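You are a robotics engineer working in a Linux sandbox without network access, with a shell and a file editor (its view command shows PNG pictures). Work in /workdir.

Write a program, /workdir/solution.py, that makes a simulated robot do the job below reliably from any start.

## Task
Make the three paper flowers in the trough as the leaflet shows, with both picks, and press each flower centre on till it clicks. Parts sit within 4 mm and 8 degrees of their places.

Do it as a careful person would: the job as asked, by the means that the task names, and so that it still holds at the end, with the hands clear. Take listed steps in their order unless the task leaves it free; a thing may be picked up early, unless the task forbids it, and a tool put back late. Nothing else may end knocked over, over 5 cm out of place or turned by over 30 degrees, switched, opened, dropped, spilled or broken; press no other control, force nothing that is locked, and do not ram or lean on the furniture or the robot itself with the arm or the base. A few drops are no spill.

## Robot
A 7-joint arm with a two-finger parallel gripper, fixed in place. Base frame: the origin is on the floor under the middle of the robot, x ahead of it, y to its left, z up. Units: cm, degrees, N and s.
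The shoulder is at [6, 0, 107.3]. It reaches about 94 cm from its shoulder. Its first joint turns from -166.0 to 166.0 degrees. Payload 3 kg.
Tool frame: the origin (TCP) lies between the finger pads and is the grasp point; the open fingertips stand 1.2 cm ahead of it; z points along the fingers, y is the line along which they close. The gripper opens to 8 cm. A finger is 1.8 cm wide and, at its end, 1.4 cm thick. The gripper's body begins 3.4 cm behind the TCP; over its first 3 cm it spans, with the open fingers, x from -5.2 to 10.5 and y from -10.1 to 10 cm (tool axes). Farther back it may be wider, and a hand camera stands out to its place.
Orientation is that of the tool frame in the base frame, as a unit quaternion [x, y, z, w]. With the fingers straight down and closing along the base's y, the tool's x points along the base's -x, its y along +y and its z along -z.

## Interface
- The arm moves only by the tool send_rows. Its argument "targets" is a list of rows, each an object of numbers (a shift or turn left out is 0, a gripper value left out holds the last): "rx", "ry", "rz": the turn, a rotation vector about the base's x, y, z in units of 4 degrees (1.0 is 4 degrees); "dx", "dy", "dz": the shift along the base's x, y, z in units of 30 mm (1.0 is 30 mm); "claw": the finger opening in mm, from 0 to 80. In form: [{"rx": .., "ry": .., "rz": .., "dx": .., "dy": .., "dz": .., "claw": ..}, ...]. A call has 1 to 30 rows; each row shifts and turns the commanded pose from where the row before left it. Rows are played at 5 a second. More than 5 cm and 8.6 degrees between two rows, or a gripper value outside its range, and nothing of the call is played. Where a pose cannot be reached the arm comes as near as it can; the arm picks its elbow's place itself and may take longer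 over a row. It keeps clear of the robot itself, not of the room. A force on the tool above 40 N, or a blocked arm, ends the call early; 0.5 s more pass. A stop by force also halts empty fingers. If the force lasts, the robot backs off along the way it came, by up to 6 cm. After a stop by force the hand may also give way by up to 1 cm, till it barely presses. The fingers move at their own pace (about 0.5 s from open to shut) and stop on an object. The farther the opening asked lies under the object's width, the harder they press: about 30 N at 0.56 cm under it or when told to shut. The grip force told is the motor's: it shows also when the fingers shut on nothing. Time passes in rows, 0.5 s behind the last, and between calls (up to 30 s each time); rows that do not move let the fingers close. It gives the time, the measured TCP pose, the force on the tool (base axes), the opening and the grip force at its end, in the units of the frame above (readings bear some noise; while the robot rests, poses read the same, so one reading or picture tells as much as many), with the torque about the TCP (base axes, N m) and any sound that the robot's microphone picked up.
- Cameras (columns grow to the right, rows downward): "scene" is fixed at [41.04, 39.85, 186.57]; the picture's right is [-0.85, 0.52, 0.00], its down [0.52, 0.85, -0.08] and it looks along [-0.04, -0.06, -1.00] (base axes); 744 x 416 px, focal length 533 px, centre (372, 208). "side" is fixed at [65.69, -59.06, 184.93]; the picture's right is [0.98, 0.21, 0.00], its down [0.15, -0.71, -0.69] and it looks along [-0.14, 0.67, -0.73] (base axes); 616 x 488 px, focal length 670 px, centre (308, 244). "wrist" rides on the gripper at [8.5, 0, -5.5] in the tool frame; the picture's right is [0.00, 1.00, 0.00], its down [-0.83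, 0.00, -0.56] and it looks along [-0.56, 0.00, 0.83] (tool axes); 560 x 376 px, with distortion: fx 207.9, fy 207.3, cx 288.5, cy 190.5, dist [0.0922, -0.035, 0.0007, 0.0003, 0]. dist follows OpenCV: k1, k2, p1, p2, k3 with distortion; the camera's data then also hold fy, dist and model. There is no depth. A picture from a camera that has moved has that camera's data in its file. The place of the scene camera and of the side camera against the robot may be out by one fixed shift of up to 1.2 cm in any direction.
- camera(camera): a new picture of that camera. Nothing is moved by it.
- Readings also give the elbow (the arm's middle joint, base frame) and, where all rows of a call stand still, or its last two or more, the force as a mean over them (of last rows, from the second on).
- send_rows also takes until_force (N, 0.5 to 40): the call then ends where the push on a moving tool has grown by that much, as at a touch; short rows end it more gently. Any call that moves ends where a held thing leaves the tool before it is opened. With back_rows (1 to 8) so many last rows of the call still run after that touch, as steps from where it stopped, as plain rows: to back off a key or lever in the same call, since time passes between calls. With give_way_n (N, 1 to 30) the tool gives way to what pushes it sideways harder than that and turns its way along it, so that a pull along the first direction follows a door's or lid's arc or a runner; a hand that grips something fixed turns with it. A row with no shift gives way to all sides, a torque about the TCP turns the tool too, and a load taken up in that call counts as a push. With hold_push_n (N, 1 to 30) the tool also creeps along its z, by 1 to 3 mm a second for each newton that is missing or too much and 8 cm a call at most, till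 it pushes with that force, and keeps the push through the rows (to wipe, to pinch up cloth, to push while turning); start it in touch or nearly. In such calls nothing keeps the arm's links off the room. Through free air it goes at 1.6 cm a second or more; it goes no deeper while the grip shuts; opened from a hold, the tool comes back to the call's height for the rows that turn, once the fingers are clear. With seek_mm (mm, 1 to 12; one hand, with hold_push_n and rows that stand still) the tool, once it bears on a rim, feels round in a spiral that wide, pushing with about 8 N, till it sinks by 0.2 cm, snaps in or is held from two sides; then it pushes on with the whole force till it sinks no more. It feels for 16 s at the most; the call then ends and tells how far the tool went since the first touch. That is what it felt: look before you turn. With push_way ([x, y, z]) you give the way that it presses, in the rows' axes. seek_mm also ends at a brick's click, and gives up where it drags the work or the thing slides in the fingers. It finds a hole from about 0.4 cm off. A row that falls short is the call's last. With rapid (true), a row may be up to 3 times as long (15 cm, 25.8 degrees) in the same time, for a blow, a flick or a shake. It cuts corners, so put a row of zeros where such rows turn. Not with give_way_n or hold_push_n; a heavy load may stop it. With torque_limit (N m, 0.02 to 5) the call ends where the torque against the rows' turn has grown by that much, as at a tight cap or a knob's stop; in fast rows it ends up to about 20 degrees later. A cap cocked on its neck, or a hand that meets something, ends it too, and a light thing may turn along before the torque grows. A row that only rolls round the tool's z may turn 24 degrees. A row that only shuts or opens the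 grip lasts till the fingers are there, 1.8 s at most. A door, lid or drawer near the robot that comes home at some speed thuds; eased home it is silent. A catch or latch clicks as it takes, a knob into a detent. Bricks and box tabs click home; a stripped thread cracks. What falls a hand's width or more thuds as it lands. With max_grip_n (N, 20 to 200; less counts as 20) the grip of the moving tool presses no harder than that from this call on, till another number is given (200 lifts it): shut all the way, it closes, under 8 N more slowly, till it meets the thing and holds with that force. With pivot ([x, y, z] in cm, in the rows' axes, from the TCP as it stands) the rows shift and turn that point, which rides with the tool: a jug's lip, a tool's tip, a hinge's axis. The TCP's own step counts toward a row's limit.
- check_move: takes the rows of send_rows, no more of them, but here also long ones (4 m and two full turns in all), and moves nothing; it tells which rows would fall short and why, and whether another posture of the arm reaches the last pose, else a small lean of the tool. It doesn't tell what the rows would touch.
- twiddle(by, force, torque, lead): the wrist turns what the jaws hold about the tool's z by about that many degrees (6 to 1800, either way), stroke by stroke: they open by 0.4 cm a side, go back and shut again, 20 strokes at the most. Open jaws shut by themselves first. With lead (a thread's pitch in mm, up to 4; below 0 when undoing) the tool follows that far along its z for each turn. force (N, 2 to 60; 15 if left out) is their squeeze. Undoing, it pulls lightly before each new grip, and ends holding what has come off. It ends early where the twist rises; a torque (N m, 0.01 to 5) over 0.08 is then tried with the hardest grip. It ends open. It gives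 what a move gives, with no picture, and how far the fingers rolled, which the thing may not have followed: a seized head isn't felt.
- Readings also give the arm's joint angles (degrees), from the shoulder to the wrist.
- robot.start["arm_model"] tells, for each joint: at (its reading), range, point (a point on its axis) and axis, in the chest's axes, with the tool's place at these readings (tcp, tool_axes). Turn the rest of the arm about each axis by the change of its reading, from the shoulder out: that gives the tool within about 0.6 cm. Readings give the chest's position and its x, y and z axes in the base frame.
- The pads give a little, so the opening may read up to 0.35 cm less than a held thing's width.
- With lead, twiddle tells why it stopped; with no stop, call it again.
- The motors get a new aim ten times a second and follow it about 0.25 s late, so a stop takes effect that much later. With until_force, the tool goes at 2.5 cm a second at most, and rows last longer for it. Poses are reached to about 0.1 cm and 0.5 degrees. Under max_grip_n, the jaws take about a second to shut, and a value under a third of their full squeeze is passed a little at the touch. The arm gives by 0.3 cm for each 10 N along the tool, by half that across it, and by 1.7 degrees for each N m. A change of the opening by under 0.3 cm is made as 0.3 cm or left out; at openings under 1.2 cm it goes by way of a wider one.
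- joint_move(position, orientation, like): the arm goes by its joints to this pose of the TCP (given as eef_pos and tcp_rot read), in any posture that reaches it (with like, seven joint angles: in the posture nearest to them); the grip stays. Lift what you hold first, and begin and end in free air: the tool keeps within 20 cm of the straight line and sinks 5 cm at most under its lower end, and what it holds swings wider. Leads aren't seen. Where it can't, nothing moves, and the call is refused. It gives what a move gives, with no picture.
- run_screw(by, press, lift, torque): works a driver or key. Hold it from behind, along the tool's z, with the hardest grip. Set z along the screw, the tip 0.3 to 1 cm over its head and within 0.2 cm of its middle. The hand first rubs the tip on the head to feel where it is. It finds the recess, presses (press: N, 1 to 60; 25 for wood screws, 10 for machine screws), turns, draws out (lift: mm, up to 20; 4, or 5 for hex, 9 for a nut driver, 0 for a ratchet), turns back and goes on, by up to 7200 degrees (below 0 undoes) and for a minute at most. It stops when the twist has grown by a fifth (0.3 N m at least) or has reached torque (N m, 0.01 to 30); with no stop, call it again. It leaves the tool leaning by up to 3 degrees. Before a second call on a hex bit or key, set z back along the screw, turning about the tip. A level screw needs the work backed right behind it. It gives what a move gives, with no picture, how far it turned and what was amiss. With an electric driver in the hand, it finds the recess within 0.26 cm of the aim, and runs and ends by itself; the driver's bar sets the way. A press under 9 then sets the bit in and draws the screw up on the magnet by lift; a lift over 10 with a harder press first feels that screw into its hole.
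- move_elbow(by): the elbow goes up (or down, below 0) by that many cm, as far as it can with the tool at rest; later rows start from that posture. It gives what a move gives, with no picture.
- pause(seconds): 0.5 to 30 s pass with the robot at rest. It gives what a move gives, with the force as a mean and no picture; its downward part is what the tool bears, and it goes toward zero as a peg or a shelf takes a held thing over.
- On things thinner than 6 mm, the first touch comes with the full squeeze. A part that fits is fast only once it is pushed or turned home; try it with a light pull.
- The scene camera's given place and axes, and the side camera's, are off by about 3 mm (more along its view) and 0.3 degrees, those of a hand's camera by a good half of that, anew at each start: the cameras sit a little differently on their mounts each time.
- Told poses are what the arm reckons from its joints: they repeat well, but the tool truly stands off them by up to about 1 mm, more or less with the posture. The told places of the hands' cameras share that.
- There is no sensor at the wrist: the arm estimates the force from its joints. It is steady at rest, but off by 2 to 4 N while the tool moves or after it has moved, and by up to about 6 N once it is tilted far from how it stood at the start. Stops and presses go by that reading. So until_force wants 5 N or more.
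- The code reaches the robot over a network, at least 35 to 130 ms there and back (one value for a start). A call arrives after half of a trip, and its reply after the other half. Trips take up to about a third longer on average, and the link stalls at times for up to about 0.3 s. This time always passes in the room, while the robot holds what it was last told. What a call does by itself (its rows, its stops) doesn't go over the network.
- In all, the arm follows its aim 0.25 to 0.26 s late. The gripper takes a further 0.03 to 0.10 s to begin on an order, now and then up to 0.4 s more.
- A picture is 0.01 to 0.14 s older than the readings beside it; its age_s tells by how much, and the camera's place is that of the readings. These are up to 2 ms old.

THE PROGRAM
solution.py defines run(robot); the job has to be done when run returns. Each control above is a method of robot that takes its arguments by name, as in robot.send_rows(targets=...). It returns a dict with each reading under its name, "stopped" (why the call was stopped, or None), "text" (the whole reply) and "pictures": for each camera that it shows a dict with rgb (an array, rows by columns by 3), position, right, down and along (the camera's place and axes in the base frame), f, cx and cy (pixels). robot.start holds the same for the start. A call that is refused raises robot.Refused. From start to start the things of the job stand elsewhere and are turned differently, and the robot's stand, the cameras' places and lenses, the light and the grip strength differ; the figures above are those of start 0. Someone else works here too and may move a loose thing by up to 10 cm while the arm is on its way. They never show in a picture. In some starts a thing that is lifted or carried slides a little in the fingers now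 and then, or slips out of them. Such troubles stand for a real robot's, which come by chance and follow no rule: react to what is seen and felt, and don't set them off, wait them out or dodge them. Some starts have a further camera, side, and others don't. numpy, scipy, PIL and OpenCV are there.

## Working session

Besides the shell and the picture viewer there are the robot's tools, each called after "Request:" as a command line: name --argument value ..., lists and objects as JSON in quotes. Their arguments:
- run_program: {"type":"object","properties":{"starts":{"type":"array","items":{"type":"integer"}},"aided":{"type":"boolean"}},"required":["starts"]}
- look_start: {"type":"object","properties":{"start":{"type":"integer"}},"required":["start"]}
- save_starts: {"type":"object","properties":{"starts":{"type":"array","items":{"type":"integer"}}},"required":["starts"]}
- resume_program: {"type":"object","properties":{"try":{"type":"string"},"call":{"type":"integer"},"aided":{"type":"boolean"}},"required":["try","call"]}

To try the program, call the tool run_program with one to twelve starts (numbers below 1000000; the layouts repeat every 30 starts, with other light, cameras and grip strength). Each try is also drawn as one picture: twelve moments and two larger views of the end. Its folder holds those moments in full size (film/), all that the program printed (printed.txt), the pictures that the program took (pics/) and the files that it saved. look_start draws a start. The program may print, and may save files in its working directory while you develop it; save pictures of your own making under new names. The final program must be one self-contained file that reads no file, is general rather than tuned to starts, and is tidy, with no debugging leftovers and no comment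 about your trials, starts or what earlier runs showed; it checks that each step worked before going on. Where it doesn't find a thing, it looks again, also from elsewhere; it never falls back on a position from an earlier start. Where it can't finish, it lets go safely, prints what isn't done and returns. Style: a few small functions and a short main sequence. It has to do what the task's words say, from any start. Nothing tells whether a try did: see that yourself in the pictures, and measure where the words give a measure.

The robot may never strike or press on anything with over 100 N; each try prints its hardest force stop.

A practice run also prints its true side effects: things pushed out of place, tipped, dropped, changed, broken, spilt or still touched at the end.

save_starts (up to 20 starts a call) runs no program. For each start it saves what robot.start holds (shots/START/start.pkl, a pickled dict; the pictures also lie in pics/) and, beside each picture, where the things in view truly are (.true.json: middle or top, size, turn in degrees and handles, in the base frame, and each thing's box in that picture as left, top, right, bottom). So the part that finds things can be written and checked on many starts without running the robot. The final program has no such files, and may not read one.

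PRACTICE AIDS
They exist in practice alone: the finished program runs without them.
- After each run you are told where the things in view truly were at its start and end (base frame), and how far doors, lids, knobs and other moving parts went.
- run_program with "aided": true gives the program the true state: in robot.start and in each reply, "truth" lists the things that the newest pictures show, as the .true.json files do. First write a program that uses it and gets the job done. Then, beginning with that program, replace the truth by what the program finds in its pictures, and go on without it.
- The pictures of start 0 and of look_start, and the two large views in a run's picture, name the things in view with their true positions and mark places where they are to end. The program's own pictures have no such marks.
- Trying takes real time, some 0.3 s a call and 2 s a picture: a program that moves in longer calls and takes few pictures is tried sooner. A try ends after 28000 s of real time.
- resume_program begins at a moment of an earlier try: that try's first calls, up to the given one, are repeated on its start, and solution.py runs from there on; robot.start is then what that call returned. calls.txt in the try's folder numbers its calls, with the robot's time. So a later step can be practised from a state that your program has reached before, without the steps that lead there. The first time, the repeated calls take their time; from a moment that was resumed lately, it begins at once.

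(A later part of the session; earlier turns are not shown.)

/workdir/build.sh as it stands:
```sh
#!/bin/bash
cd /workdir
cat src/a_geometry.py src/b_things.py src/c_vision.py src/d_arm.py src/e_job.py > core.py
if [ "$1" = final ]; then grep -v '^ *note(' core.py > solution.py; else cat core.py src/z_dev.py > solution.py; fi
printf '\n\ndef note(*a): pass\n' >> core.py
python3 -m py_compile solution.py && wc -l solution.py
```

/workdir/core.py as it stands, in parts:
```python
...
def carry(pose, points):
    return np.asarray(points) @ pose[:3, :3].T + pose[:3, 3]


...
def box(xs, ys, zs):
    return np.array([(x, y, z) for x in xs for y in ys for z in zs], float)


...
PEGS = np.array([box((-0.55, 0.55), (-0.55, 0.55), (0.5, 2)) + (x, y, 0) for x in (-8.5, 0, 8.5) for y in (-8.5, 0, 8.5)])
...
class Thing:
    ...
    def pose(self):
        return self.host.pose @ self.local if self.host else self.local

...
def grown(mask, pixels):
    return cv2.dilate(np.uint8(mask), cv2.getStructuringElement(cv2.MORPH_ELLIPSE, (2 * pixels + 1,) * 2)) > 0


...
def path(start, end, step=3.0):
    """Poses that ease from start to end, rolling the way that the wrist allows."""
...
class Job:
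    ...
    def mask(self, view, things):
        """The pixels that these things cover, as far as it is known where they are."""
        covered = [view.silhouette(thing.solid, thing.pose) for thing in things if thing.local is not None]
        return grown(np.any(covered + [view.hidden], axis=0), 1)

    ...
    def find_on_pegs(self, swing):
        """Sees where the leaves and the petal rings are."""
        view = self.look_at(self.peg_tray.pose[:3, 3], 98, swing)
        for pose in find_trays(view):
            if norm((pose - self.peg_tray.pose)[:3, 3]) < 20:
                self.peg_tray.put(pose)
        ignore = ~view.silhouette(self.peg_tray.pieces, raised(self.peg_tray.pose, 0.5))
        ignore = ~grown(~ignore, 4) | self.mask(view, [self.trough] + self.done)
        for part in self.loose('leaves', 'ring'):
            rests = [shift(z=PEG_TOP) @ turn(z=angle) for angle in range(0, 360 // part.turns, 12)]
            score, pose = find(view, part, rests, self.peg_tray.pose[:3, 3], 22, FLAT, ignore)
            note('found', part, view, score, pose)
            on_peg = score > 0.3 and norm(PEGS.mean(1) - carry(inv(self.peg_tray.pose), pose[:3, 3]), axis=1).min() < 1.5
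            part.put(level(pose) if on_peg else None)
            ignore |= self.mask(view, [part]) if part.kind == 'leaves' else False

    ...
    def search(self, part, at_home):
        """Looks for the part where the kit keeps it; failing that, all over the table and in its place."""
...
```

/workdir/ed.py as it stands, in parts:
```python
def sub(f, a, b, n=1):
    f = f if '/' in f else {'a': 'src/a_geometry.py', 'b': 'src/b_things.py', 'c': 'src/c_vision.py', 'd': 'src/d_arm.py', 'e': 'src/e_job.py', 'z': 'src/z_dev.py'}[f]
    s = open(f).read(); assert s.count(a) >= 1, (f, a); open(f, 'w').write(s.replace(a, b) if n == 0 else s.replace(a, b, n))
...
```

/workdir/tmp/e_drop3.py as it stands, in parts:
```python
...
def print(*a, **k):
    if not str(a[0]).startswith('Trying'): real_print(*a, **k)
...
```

```bash
cd /workdir && for s in 9 19 28; do echo == $s; grep -n -B6 -A2 -i 'stopped.*force\|force.*above\|met something' runs/057_start$s/log.txt | cut -c1-190 | head -40; done
```

```text
== 9
38- p10 base trough 0.98 [56.13 28.06 75.01] yaw 70.2 tilt 0.1 | err [0.03 0.05 0.03] yaw 0.2 true tilt 0
39-miss [-0.26 -0.62 -0.2 ] [-6.96  2.5   1.09]
40-    #31 t40 n10 [56.88 23.86 85.83] h-19 j-45 e[ 0.02  0.04 -0.05] F[-0.1, -1.4, -0.7] gap 2.45 20.4
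41- p11 held red pick 0.87 [0.11 0.67 5.27] change [ 0.    0.01 -0.  ] [-0.18  0.   -0.34] | err [-0.01  0.07  0.03] yaw -1.4 true tilt 0
42- p11 base trough 0.98 [56.16 28.06 75.  ] yaw 70.1 tilt 0.0 | err [0.06 0.06 0.02] yaw 0.1 true tilt 0
43-miss [-0.03 -0.01  0.04] [-0.03  0.27 -0.52]
44:    #33 t42 n9 [56.85 23.83 82.7 ] h-20 j-42 e[0. 0. 0.] F[-0.6, -0.9, 0.2] gap 2.45 21.8 stopped in row 9: the force on the tool changed by as much as was asked; the commanded pose now l
45-    #34 t43 n1 [56.87 23.84 82.93] h-20 j-42 e[0.02 0.01 0.03] F[-0.5, -1.4, -0.1] gap 2.45 20.6
46-    #35 t44 n1 [56.87 23.84 82.92] h-19 j-42 e[0.02 0.01 0.02] F[-0.6, -1.5, -0.1] gap 3.46 0.1
--
121-#86 PLAN teal pick 35.00 None
122-#86 PLAN teal pick 35.00 None
123-    #87 t111 n3 [64.44 28.73 91.64] h60 j-34 e[-0.02 -0.05 -0.06] F[-0.4, 0.1, -0.6] gap 7.94 0.1
124-    #88 t115 n17 [64.11 26.56 91.69] h-20 j-48 e[-0.01  0.06 -0.01] F[-0.8, -1.1, -0.6] gap 0.0 15.0
125-    #89 t117 n5 [64.11 26.44 79.43] h-20 j-39 e[-0.01 -0.06 -0.1 ] F[-0.1, -1.5, 1.5] gap 0.0 14.4
126-    #90 t118 n3 [64.15 26.46 77.51] h-20 j-37 e[ 0.03 -0.04 -0.02] F[-1.4, -0.2, 1.5] gap 0.0 14.3
127:    #91 t122 n23 [64.12 26.55 76.54] h-20 j-36 e[0. 0. 0.] F[0.2, -0.3, 1.7] gap 0.0 14.4 stopped in row 14: the force on the tool changed by as much as was asked; the commanded pose now
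128-    #92 t123 n1 [64.14 26.55 76.54] h-20 j-36 e[0.02 0.   0.15] F[-0.6, -0.7, 5.0] gap 0.0 14.4
129-    #93 t126 n14 [67.6  28.45 76.55] h-20 j-36 e[ 0.02 -0.1   0.16] F[-3.2, -1.2, 3.5] gap 0.0 14.3
--
156-    #114 t163 n3 [64.28 28.24 82.26] h-3 j-37 e[ 0.01 -0.11 -0.01] F[-0.8, -1.8, -0.8] gap 3.57 0.1
157-    #115 t164 n1 [64.26 28.31 80.29] h-3 j-37 e[-0.01 -0.04  0.02] F[-0.2, -1.3, 0.0] gap 3.57 0.0
158- p30 close teal pick 0.64 [69.19 28.07 75.14] yaw -93.5 tilt 88.8 | err [0.04 0.04 0.1 ] yaw -0.5 true tilt 90
159-    #117 t164 n1 [64.21 28.35 78.18] h-3 j-36 e[ 0.07 -0.04 -0.01] F[-0.4, -0.3, -0.1] gap 3.57 0.0
160-    #118 t166 n2 [64.13 28.36 76.66] h-3 j-34 e[-0.01 -0.03 -0.03] F[-0.8, -1.9, 0.8] gap 3.57 0.1
161-    #119 t168 n9 [64.1  28.34 76.67] h-3 j-34 e[-0.04 -0.05 -0.02] F[1.3, -1.6, 0.0] gap 3.57 0.1
162:    #120 t170 n7 [64.12 28.36 76.62] h-3 j-34 e[0. 0. 0.] F[0.5, -0.7, 0.0] gap 3.57 0.0 stopped in row 5: the force on the tool changed by as much as was asked; the commanded pose now l
163-    #121 t171 n1 [64.11 28.36 76.62] h-3 j-34 e[-0.01  0.    0.  ] F[0.6, -0.6, 0.0] gap 1.57 0.2
164- p31 rest teal pick 0.00 [-4.76  0.    1.56] change [0.3 0.  0. ] | err [-0.26  0.04  0.11] yaw -0.5 true tilt 90
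--
194-    #145 t212 n3 [64.32 28.27 80.33] h-3 j-37 e[ 0.07 -0.08  0.  ] F[-0.7, -1.5, 0.0] gap 3.64 0.1
195-    #146 t213 n1 [64.32 28.27 80.32] h-3 j-37 e[ 0.07 -0.08 -0.01] F[-0.7, -1.6, 0.0] gap 3.64 0.0
196- p39 close teal pick 0.72 [69.25 28.08 75.13] yaw -92.3 tilt 88.0 | err [ 0.09 -0.    0.13] yaw 0.7 true tilt 90
197-    #148 t214 n1 [64.3  28.31 78.34] h-3 j-36 e[ 0.11 -0.    0.08] F[-1.5, -0.4, 0.3] gap 3.64 0.0
198-    #149 t215 n2 [64.22 28.26 76.73] h-2 j-34 e[ 0.03 -0.05 -0.03] F[-1.0, -0.5, -0.2] gap 3.64 0.0
199-    #150 t218 n9 [64.17 28.31 76.71] h-3 j-34 e[-0.02 -0.   -0.05] F[-1.9, -0.7, -0.4] gap 3.64 0.1
200:    #151 t219 n7 [64.22 28.35 76.66] h-2 j-34 e[0. 0. 0.] F[-1.0, -1.8, 0.5] gap 3.64 0.1 stopped in row 6: the force on the tool changed by as much as was asked; the commanded pose now 
201-    #152 t220 n1 [64.22 28.36 76.66] h-2 j-34 e[0.   0.01 0.  ] F[-0.2, -1.4, -0.4] gap 1.65 0.1
202- p40 rest teal pick 0.00 [-5.02 -0.    1.57] change [0. 0. 0.] | err [0.09 0.03 0.15] yaw 0.7 true tilt 90
--
== 19
82- p20 base trough 0.83 [58.33 39.72 75.05] yaw -81.5 tilt 0.2 | err [ 0.03 -0.18  0.07] yaw -0.5 true tilt 0
83-miss [ 0.03 -0.03  0.02] [-0.1   0.24 -0.14]
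84-    #68 t90 n9 [55.83 43.17 86.1 ] h10 j-30 e[-0.07  0.06  0.01] F[1.0, 0.1, 0.1] gap 2.49 18.8
85- p21 held red pick 0.94 [0.05 0.07 5.48] change [ 0. -0.  0.] [0.01 0.04 0.13] | err [ 0.06 -0.09  0.02] yaw -0.5 true tilt 1
86- p21 base trough 0.83 [58.33 39.72 75.05] yaw -81.5 tilt 0.2 | err [ 0.02 -0.18  0.07] yaw -0.5 true tilt 0
87-miss [ 0.03  0.02 -0.01] [-0.08  0.2  -0.02]
88:    #70 t92 n9 [55.96 43.17 83.38] h10 j-28 e[0. 0. 0.] F[-0.5, -0.6, 0.3] gap 2.48 18.2 stopped in row 8: the force on the tool changed by as much as was asked; the commanded pose now li
89-    #71 t93 n1 [55.97 43.15 83.61] h10 j-28 e[ 0.01 -0.02  0.03] F[0.8, 0.6, -1.0] gap 2.48 18.0
90-    #72 t94 n1 [55.95 43.12 83.68] h10 j-28 e[-0.01 -0.05  0.1 ] F[-0.9, -0.1, -1.1] gap 3.37 0.0
--
165-#116 PLAN teal pick 1.32 heading 23 lean 0
166-#116 PLAN teal pick 0.82 heading 23 lean 0
167-#116 PLAN teal pick 0.56 heading 23 lean 0
168-    #117 t159 n3 [66.95 30.04 91.67] h60 j-26 e[ 0.03  0.03 -0.03] F[0.1, 0.7, -2.4] gap 7.99 0.0
169-    #118 t160 n3 [66.16 27.55 91.68] h50 j-28 e[ 0.02  0.   -0.02] F[0.5, 0.5, -0.3] gap 5.59 0.1
170-    #119 t161 n3 [66.15 27.5  83.13] h50 j-25 e[ 0.01 -0.05 -0.02] F[0.5, 0.2, -0.8] gap 2.59 0.1
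171:    #120 t163 n3 [66.27 27.5  81.92] h50 j-24 e[0. 0. 0.] F[0.4, 0.8, 1.1] gap 0.0 9.0 stopped in row 3: the force on the tool changed by as much as was asked; the commanded pose now lie
172:TROUBLE the hand met something
173-    #121 t165 n9 [66.2  27.57 94.45] h50 j-28 e[-0.07  0.07 -0.05] F[-0.7, 0.5, -1.5] gap 0.0 9.2
174-    #122 t167 n8 [ 72.34  14.11 101.01] h12 j-37 e[-0.04  0.01  0.01] F[-0.7, 1.0, -0.8] gap 7.99 0.1
--
210-#135 PLAN teal pick 0.82 heading 23 lean 0
211-#135 PLAN teal pick 1.43 heading 23 lean 0
212-    #136 t196 n3 [66.85 30.06 91.66] h60 j-25 e[-0.13  0.02 -0.04] F[-0.7, -0.1, -1.3] gap 7.99 0.1
213-    #137 t197 n3 [65.9  27.59 91.65] h50 j-27 e[-0.12  0.06 -0.05] F[0.3, -0.3, -1.0] gap 5.5 0.0
214-    #138 t198 n3 [65.93 27.56 83.13] h50 j-24 e[-0.09  0.03 -0.04] F[-1.1, 0.9, -0.1] gap 2.51 0.0
215-    #139 t199 n3 [66.13 27.65 81.84] h50 j-24 e[0.11 0.12 0.67] F[0.3, 0.6, 10.2] gap 0.0 22.3
216:    #140 t200 n1 [66.17 27.71 81.91] h50 j-23 e[0. 0. 0.] F[0.4, -0.3, 2.5] gap 0.0 22.3 stopped in row 1: the force on the tool changed by as much as was asked; the commanded pose now l
217:TROUBLE the hand met something
218-    #141 t203 n9 [66.04 27.68 94.38] h50 j-27 e[-0.13 -0.03 -0.12] F[0.2, 0.6, -1.5] gap 0.0 22.1
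219-    #142 t205 n8 [ 72.3   14.08 100.85] h12 j-36 e[-0.11 -0.04 -0.15] F[-0.9, 1.1, -1.5] gap 7.99 0.0
--
239-draw 140 0.1
240-draw -140 1.4
241-#155 PLAN teal pick 10.99 heading 23 lean 0
242-    #156 t230 n3 [69.09 30.34 91.57] h60 j-23 e[-0.21 -0.02 -0.13] F[0.4, 0.0, -0.9] gap 7.99 0.1
243-    #157 t234 n14 [61.54 11.67 91.58] h127 j-18 e[-0.13 -0.03 -0.12] F[-0.2, 0.8, -1.3] gap 2.2 0.0
244-    #158 t235 n5 [61.5  11.69 77.57] h127 j-13 e[-0.17 -0.01 -0.15] F[-0.3, -0.6, -1.0] gap 2.2 0.0
245:    #159 t238 n13 [61.59 11.7  76.71] h127 j-12 e[0. 0. 0.] F[0.7, -0.2, 0.2] gap 2.2 0.0 stopped in row 11: the force on the tool changed by as much as was asked; the commanded pose now
246-    #160 t239 n1 [61.56 11.7  76.83] h127 j-12 e[-0.03  0.    0.02] F[0.5, 1.7, -0.8] gap 2.2 0.0
== 28
179- p39 base trough 0.68 [56.45 24.73 75.05] yaw 51.5 tilt 0.1 | err [-0.25 -0.06  0.06] yaw -0.5 true tilt 0
180-miss [-0.04  0.01 -0.04] [-0.32 -0.53  0.06]
181-    #156 t230 n9 [61.25 25.59 86.03] h140 j25 e[-0.02  0.01 -0.  ] F[-1.9, 0.4, -1.3] gap 2.67 20.7
182- p40 held teal pick 0.93 [2.64 0.01 4.87] change [-0.  0.  0.] [ 0.06 -0.01  0.12] | err [ 0.06 -0.02 -0.09] yaw 2.3 true tilt 5
183- p40 base trough 0.69 [56.44 24.73 75.04] yaw 51.6 tilt 0.1 | err [-0.26 -0.06  0.06] yaw -0.4 true tilt 0
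184-miss [ 0.    0.03 -0.01] [-0.31 -0.57  0.24]
185:    #158 t232 n9 [61.3  25.56 84.84] h140 j24 e[0. 0. 0.] F[-1.9, -1.0, -1.0] gap 2.67 20.3 stopped in row 5: the force on the tool changed by as much as was asked; the commanded pose no
186-    #159 t233 n2 [61.17 25.65 86.01] h140 j25 e[-0.1   0.04 -0.01] F[0.6, -0.7, -5.0] gap 2.67 20.6
187-TROUBLE the teal pick did not go in
--
207-    #175 t263 n9 [61.35 25.54 85.96] h139 j24 e[ 0.08 -0.05 -0.04] F[-1.6, 0.1, -2.1] gap 2.67 20.6
208-    #176 t265 n9 [61.22 25.68 85.97] h140 j24 e[-0.05  0.09 -0.03] F[-1.8, -1.0, -2.1] gap 2.67 20.3
209- p45 held teal pick 0.93 [2.61 0.06 4.88] change [ 0.  0. -0.] [-0.01  0.06  0.07] | err [-0.04  0.04 -0.04] yaw 2.7 true tilt 7
210- p45 base trough 0.72 [56.45 24.75 75.05] yaw 51.4 tilt 0.1 | err [-0.25 -0.05  0.07] yaw -0.6 true tilt 0
211-miss [-0.02  0.01  0.06] [ 0.22  0.28 -0.25]
212-    #178 t268 n9 [61.13 25.7  86.06] h140 j25 e[ 0.02 -0.06  0.03] F[-1.2, -0.3, -0.1] gap 2.67 20.9
213:    #179 t269 n9 [61.16 25.68 84.82] h140 j24 e[0. 0. 0.] F[-0.7, -0.3, 1.1] gap 2.67 20.6 stopped in row 5: the force on the tool changed by as much as was asked; the commanded pose now
214-    #180 t270 n2 [61.06 25.8  86.  ] h140 j25 e[-0.05  0.04 -0.03] F[-2.8, -0.5, -3.7] gap 2.67 20.1
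215-TROUBLE the teal pick did not go in
--
237-miss [0.13 0.16 0.02] [0.32 0.28 0.06]
238-    #197 t300 n9 [61.4  25.96 86.04] h140 j24 e[-0.05  0.05  0.01] F[-2.0, 0.1, -0.6] gap 2.67 20.9
239- p51 held teal pick 0.93 [2.64 0.07 4.84] change [ 0.01 -0.   -0.01] [ 0.01  0.13 -0.07] | err [-0.03 -0.   -0.06] yaw 2.7 true tilt 7
240- p51 base trough 0.70 [56.71 25.   75.06] yaw 51.8 tilt 0.4 | err [0.02 0.22 0.07] yaw -0.2 true tilt 0
241-miss [ 0.01  0.03 -0.02] [0.33 0.42 0.08]
242-    #199 t302 n9 [61.52 25.93 86.06] h140 j24 e[-0.03  0.07  0.05] F[-2.1, -0.1, -0.7] gap 2.67 20.8
243:    #200 t304 n9 [61.46 25.86 84.77] h140 j24 e[0. 0. 0.] F[-2.1, 1.9, -0.1] gap 1.55 0.1 stopped in row 5: the force on the tool changed by as much as was asked; the commanded pose now 
244-    #201 t305 n2 [61.61 25.89 86.12] h140 j25 e[0.06 0.03 0.11] F[-1.4, 0.9, -3.7] gap 1.55 0.1
245-TROUBLE the teal pick did not go in
--
410-    #321 t622 n1 [59.62 30.4  85.06] h95 j4 e[0.03 0.05 0.1 ] F[0.8, -1.4, -0.8] gap 3.59 0.1
411- p102 close teal pick 0.78 [60.   25.2  79.79] yaw -174.7 tilt 90.1 | err [ 0.04 -0.05  0.08] yaw -0.7 true tilt 90
412-    #323 t623 n1 [59.55 30.33 83.14] h95 j4 e[0.02 0.01 0.11] F[0.6, -1.8, 1.8] gap 3.59 0.2
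413-    #324 t624 n2 [59.58 30.32 81.63] h95 j4 e[0.05 0.   0.1 ] F[1.1, -1.4, 0.9] gap 3.59 0.0
414-    #325 t626 n9 [59.61 30.36 81.64] h95 j4 e[0.08 0.04 0.11] F[1.3, -2.9, 1.2] gap 3.59 0.0
415-    #326 t629 n9 [59.55 30.3  81.5 ] h95 j4 e[ 0.02 -0.02 -0.03] F[0.9, -1.6, 0.5] gap 3.59 0.1
416:    #327 t630 n7 [59.54 30.31 81.4 ] h95 j4 e[0. 0. 0.] F[0.2, -1.5, 1.3] gap 3.59 0.3 stopped in row 5: the force on the tool changed by as much as was asked; the commanded pose now lie
417:    #328 t631 n1 [59.7  30.23 81.5 ] h95 j4 e[0. 0. 0.] F[1.2, -1.6, -2.2] gap 3.19 0.2 stops so far: 1, the hardest at 40 N stopped in row 1: the force on the tool passed its limit at 4
418- p103 rest teal pick 0.00 [2.27 0.   4.66] change [-0.3  0.   0. ] | err [ 2.48  1.08 -0.12] yaw -50.7 true tilt 90
419-    #330 t633 n5 [59.74 30.21 85.19] h95 j4 e[ 0.04 -0.02 -0.01] F[1.4, -3.9, -1.1] gap 3.19 0.2 stops so far: 1, the hardest at 40 N
```

```bash
cd /workdir && ./build.sh final && awk 'length>120 {print FILENAME": "FNR": "length": "$0}' src/[a-e]*.py; cat ed.py; python3 -m pyflakes solution.py 2>&1 | head
```

```text
1397 solution.py
src/b_things.py: 55: 122: PEGS = np.array([box((-0.55, 0.55), (-0.55, 0.55), (0.5, 2)) + (x, y, 0) for x in (-8.5, 0, 8.5) for y in (-8.5, 0, 8.5)])
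src/e_job.py: 266: 121:             on_peg = score > 0.3 and norm(PEGS.mean(1) - carry(inv(self.peg_tray.pose), pose[:3, 3]), axis=1).min() < 1.5
src/e_job.py: 323: 122:         masked = [self.leaflet] + self.done + [twin for twin in self.parts if twin.name == part.name and twin is not part]
def sub(f, a, b, n=1):
    f = f if '/' in f else {'a': 'src/a_geometry.py', 'b': 'src/b_things.py', 'c': 'src/c_vision.py', 'd': 'src/d_arm.py', 'e': 'src/e_job.py', 'z': 'src/z_dev.py'}[f]
    s = open(f).read(); assert s.count(a) >= 1, (f, a); open(f, 'w').write(s.replace(a, b) if n == 0 else s.replace(a, b, n))
def between(f, a, b, new):
    f = f if '/' in f else {'a': 'src/a_geometry.py', 'b': 'src/b_things.py', 'c': 'src/c_vision.py', 'd': 'src/d_arm.py', 'e': 'src/e_job.py', 'z': 'src/z_dev.py'}[f]
    s = open(f).read(); i = s.index(a); j = s.index(b, i + 1) if b else len(s); open(f, 'w').write(s[:i] + new + s[j:])
python3.13: No module named pyflakes
```

```bash
cd /workdir && cat > tmp/p58.py <<'E'
import sys; sys.path.insert(0,'.')
from ed import *
sub('b', """PEGS = np.array([box((-0.55, 0.55), (-0.55, 0.55), (0.5, 2)) + (x, y, 0) for x in (-8.5, 0, 8.5) for y in (-8.5, 0, 8.5)])""",
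"""PEGS = np.array([box((-0.55, 0.55), (-0.55, 0.55), (0.5, 2)) + (x, y, 0)
                 for x in (-8.5, 0, 8.5) for y in (-8.5, 0, 8.5)])""")
sub('e', """        ignore = ~grown(~ignore, 4) | self.mask(view, [self.trough] + self.done)
""", """        ignore = ~grown(~ignore, 4) | self.mask(view, [self.trough] + self.done)
        pegs = carry(self.peg_tray.pose, PEGS.mean(1))
""")
sub('e', """            on_peg = score > 0.3 and norm(PEGS.mean(1) - carry(inv(self.peg_tray.pose), pose[:3, 3]), axis=1).min() < 1.5
""", """            on_peg = score > 0.3 and norm(pegs - pose[:3, 3], axis=1).min() < 1.5
""")
sub('e', """        masked = [self.leaflet] + self.done + [twin for twin in self.parts if twin.name == part.name and twin is not part]
""", """        twins = [other for other in self.parts if other.name == part.name and other is not part]
        masked = [self.leaflet] + self.done + twins
""")
E
python3 tmp/p58.py && ./build.sh && python3 - <<'E'
import glob,re,numpy as np
Z=[]
for f in glob.glob('runs/05[0-7]*/log.txt'):
    prev=''
    for l in open(f):
        m=re.search(r'close (\w+) centre ([\d.]+) \[(.*?)\] yaw \S+ tilt (\S+)(.*)',l)
        if m and 'found' in prev and float(m.group(4))<8 and float(m.group(2))>.63:
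            Z.append((float(m.group(3).split()[2]),m.group(1),float(m.group(2)),f[5:-8],m.group(5)[-14:]))
        prev=l if not l.startswith('    #') else prev
Z.sort(); z=np.array([a[0] for a in Z]); print(len(z),np.percentile(z,[1,5,25,50,75,95,99]))
print(*Z[-14:],sep='\n')
E
```

```text
1489 solution.py
147 [75.0092 75.083  75.46   75.53   75.575  75.7    76.9616]
(75.63, 'yellow', 1.0, '054_start153', ' ')
(75.64, 'cream', 1.0, '057_start26', ' ')
(75.64, 'yellow', 1.0, '054_start149', ' ')
(75.67, 'cream', 1.0, '054_start146', ' ')
(75.67, 'yellow', 0.87, '056_start166', ' ')
(75.7, 'cream', 1.0, '054_start155', ' ')
(75.7, 'cream', 1.0, '056_start157', ' ')
(75.78, 'yellow', 1.0, '056_start157', ' ')
(75.82, 'cream', 0.96, '056_start166', ' ')
(75.91, 'yellow', 0.97, '057_start14', ' true tilt 180')
(76.93, 'cream', 1.0, '057_start7', ' ')
(76.94, 'yellow', 1.0, '057_start26', '.0 true tilt 0')
(76.98, 'yellow', 0.92, '057_start28', '.0 true tilt 0')
(77.59, 'cream', 0.8, '057_start22', ' ')
```

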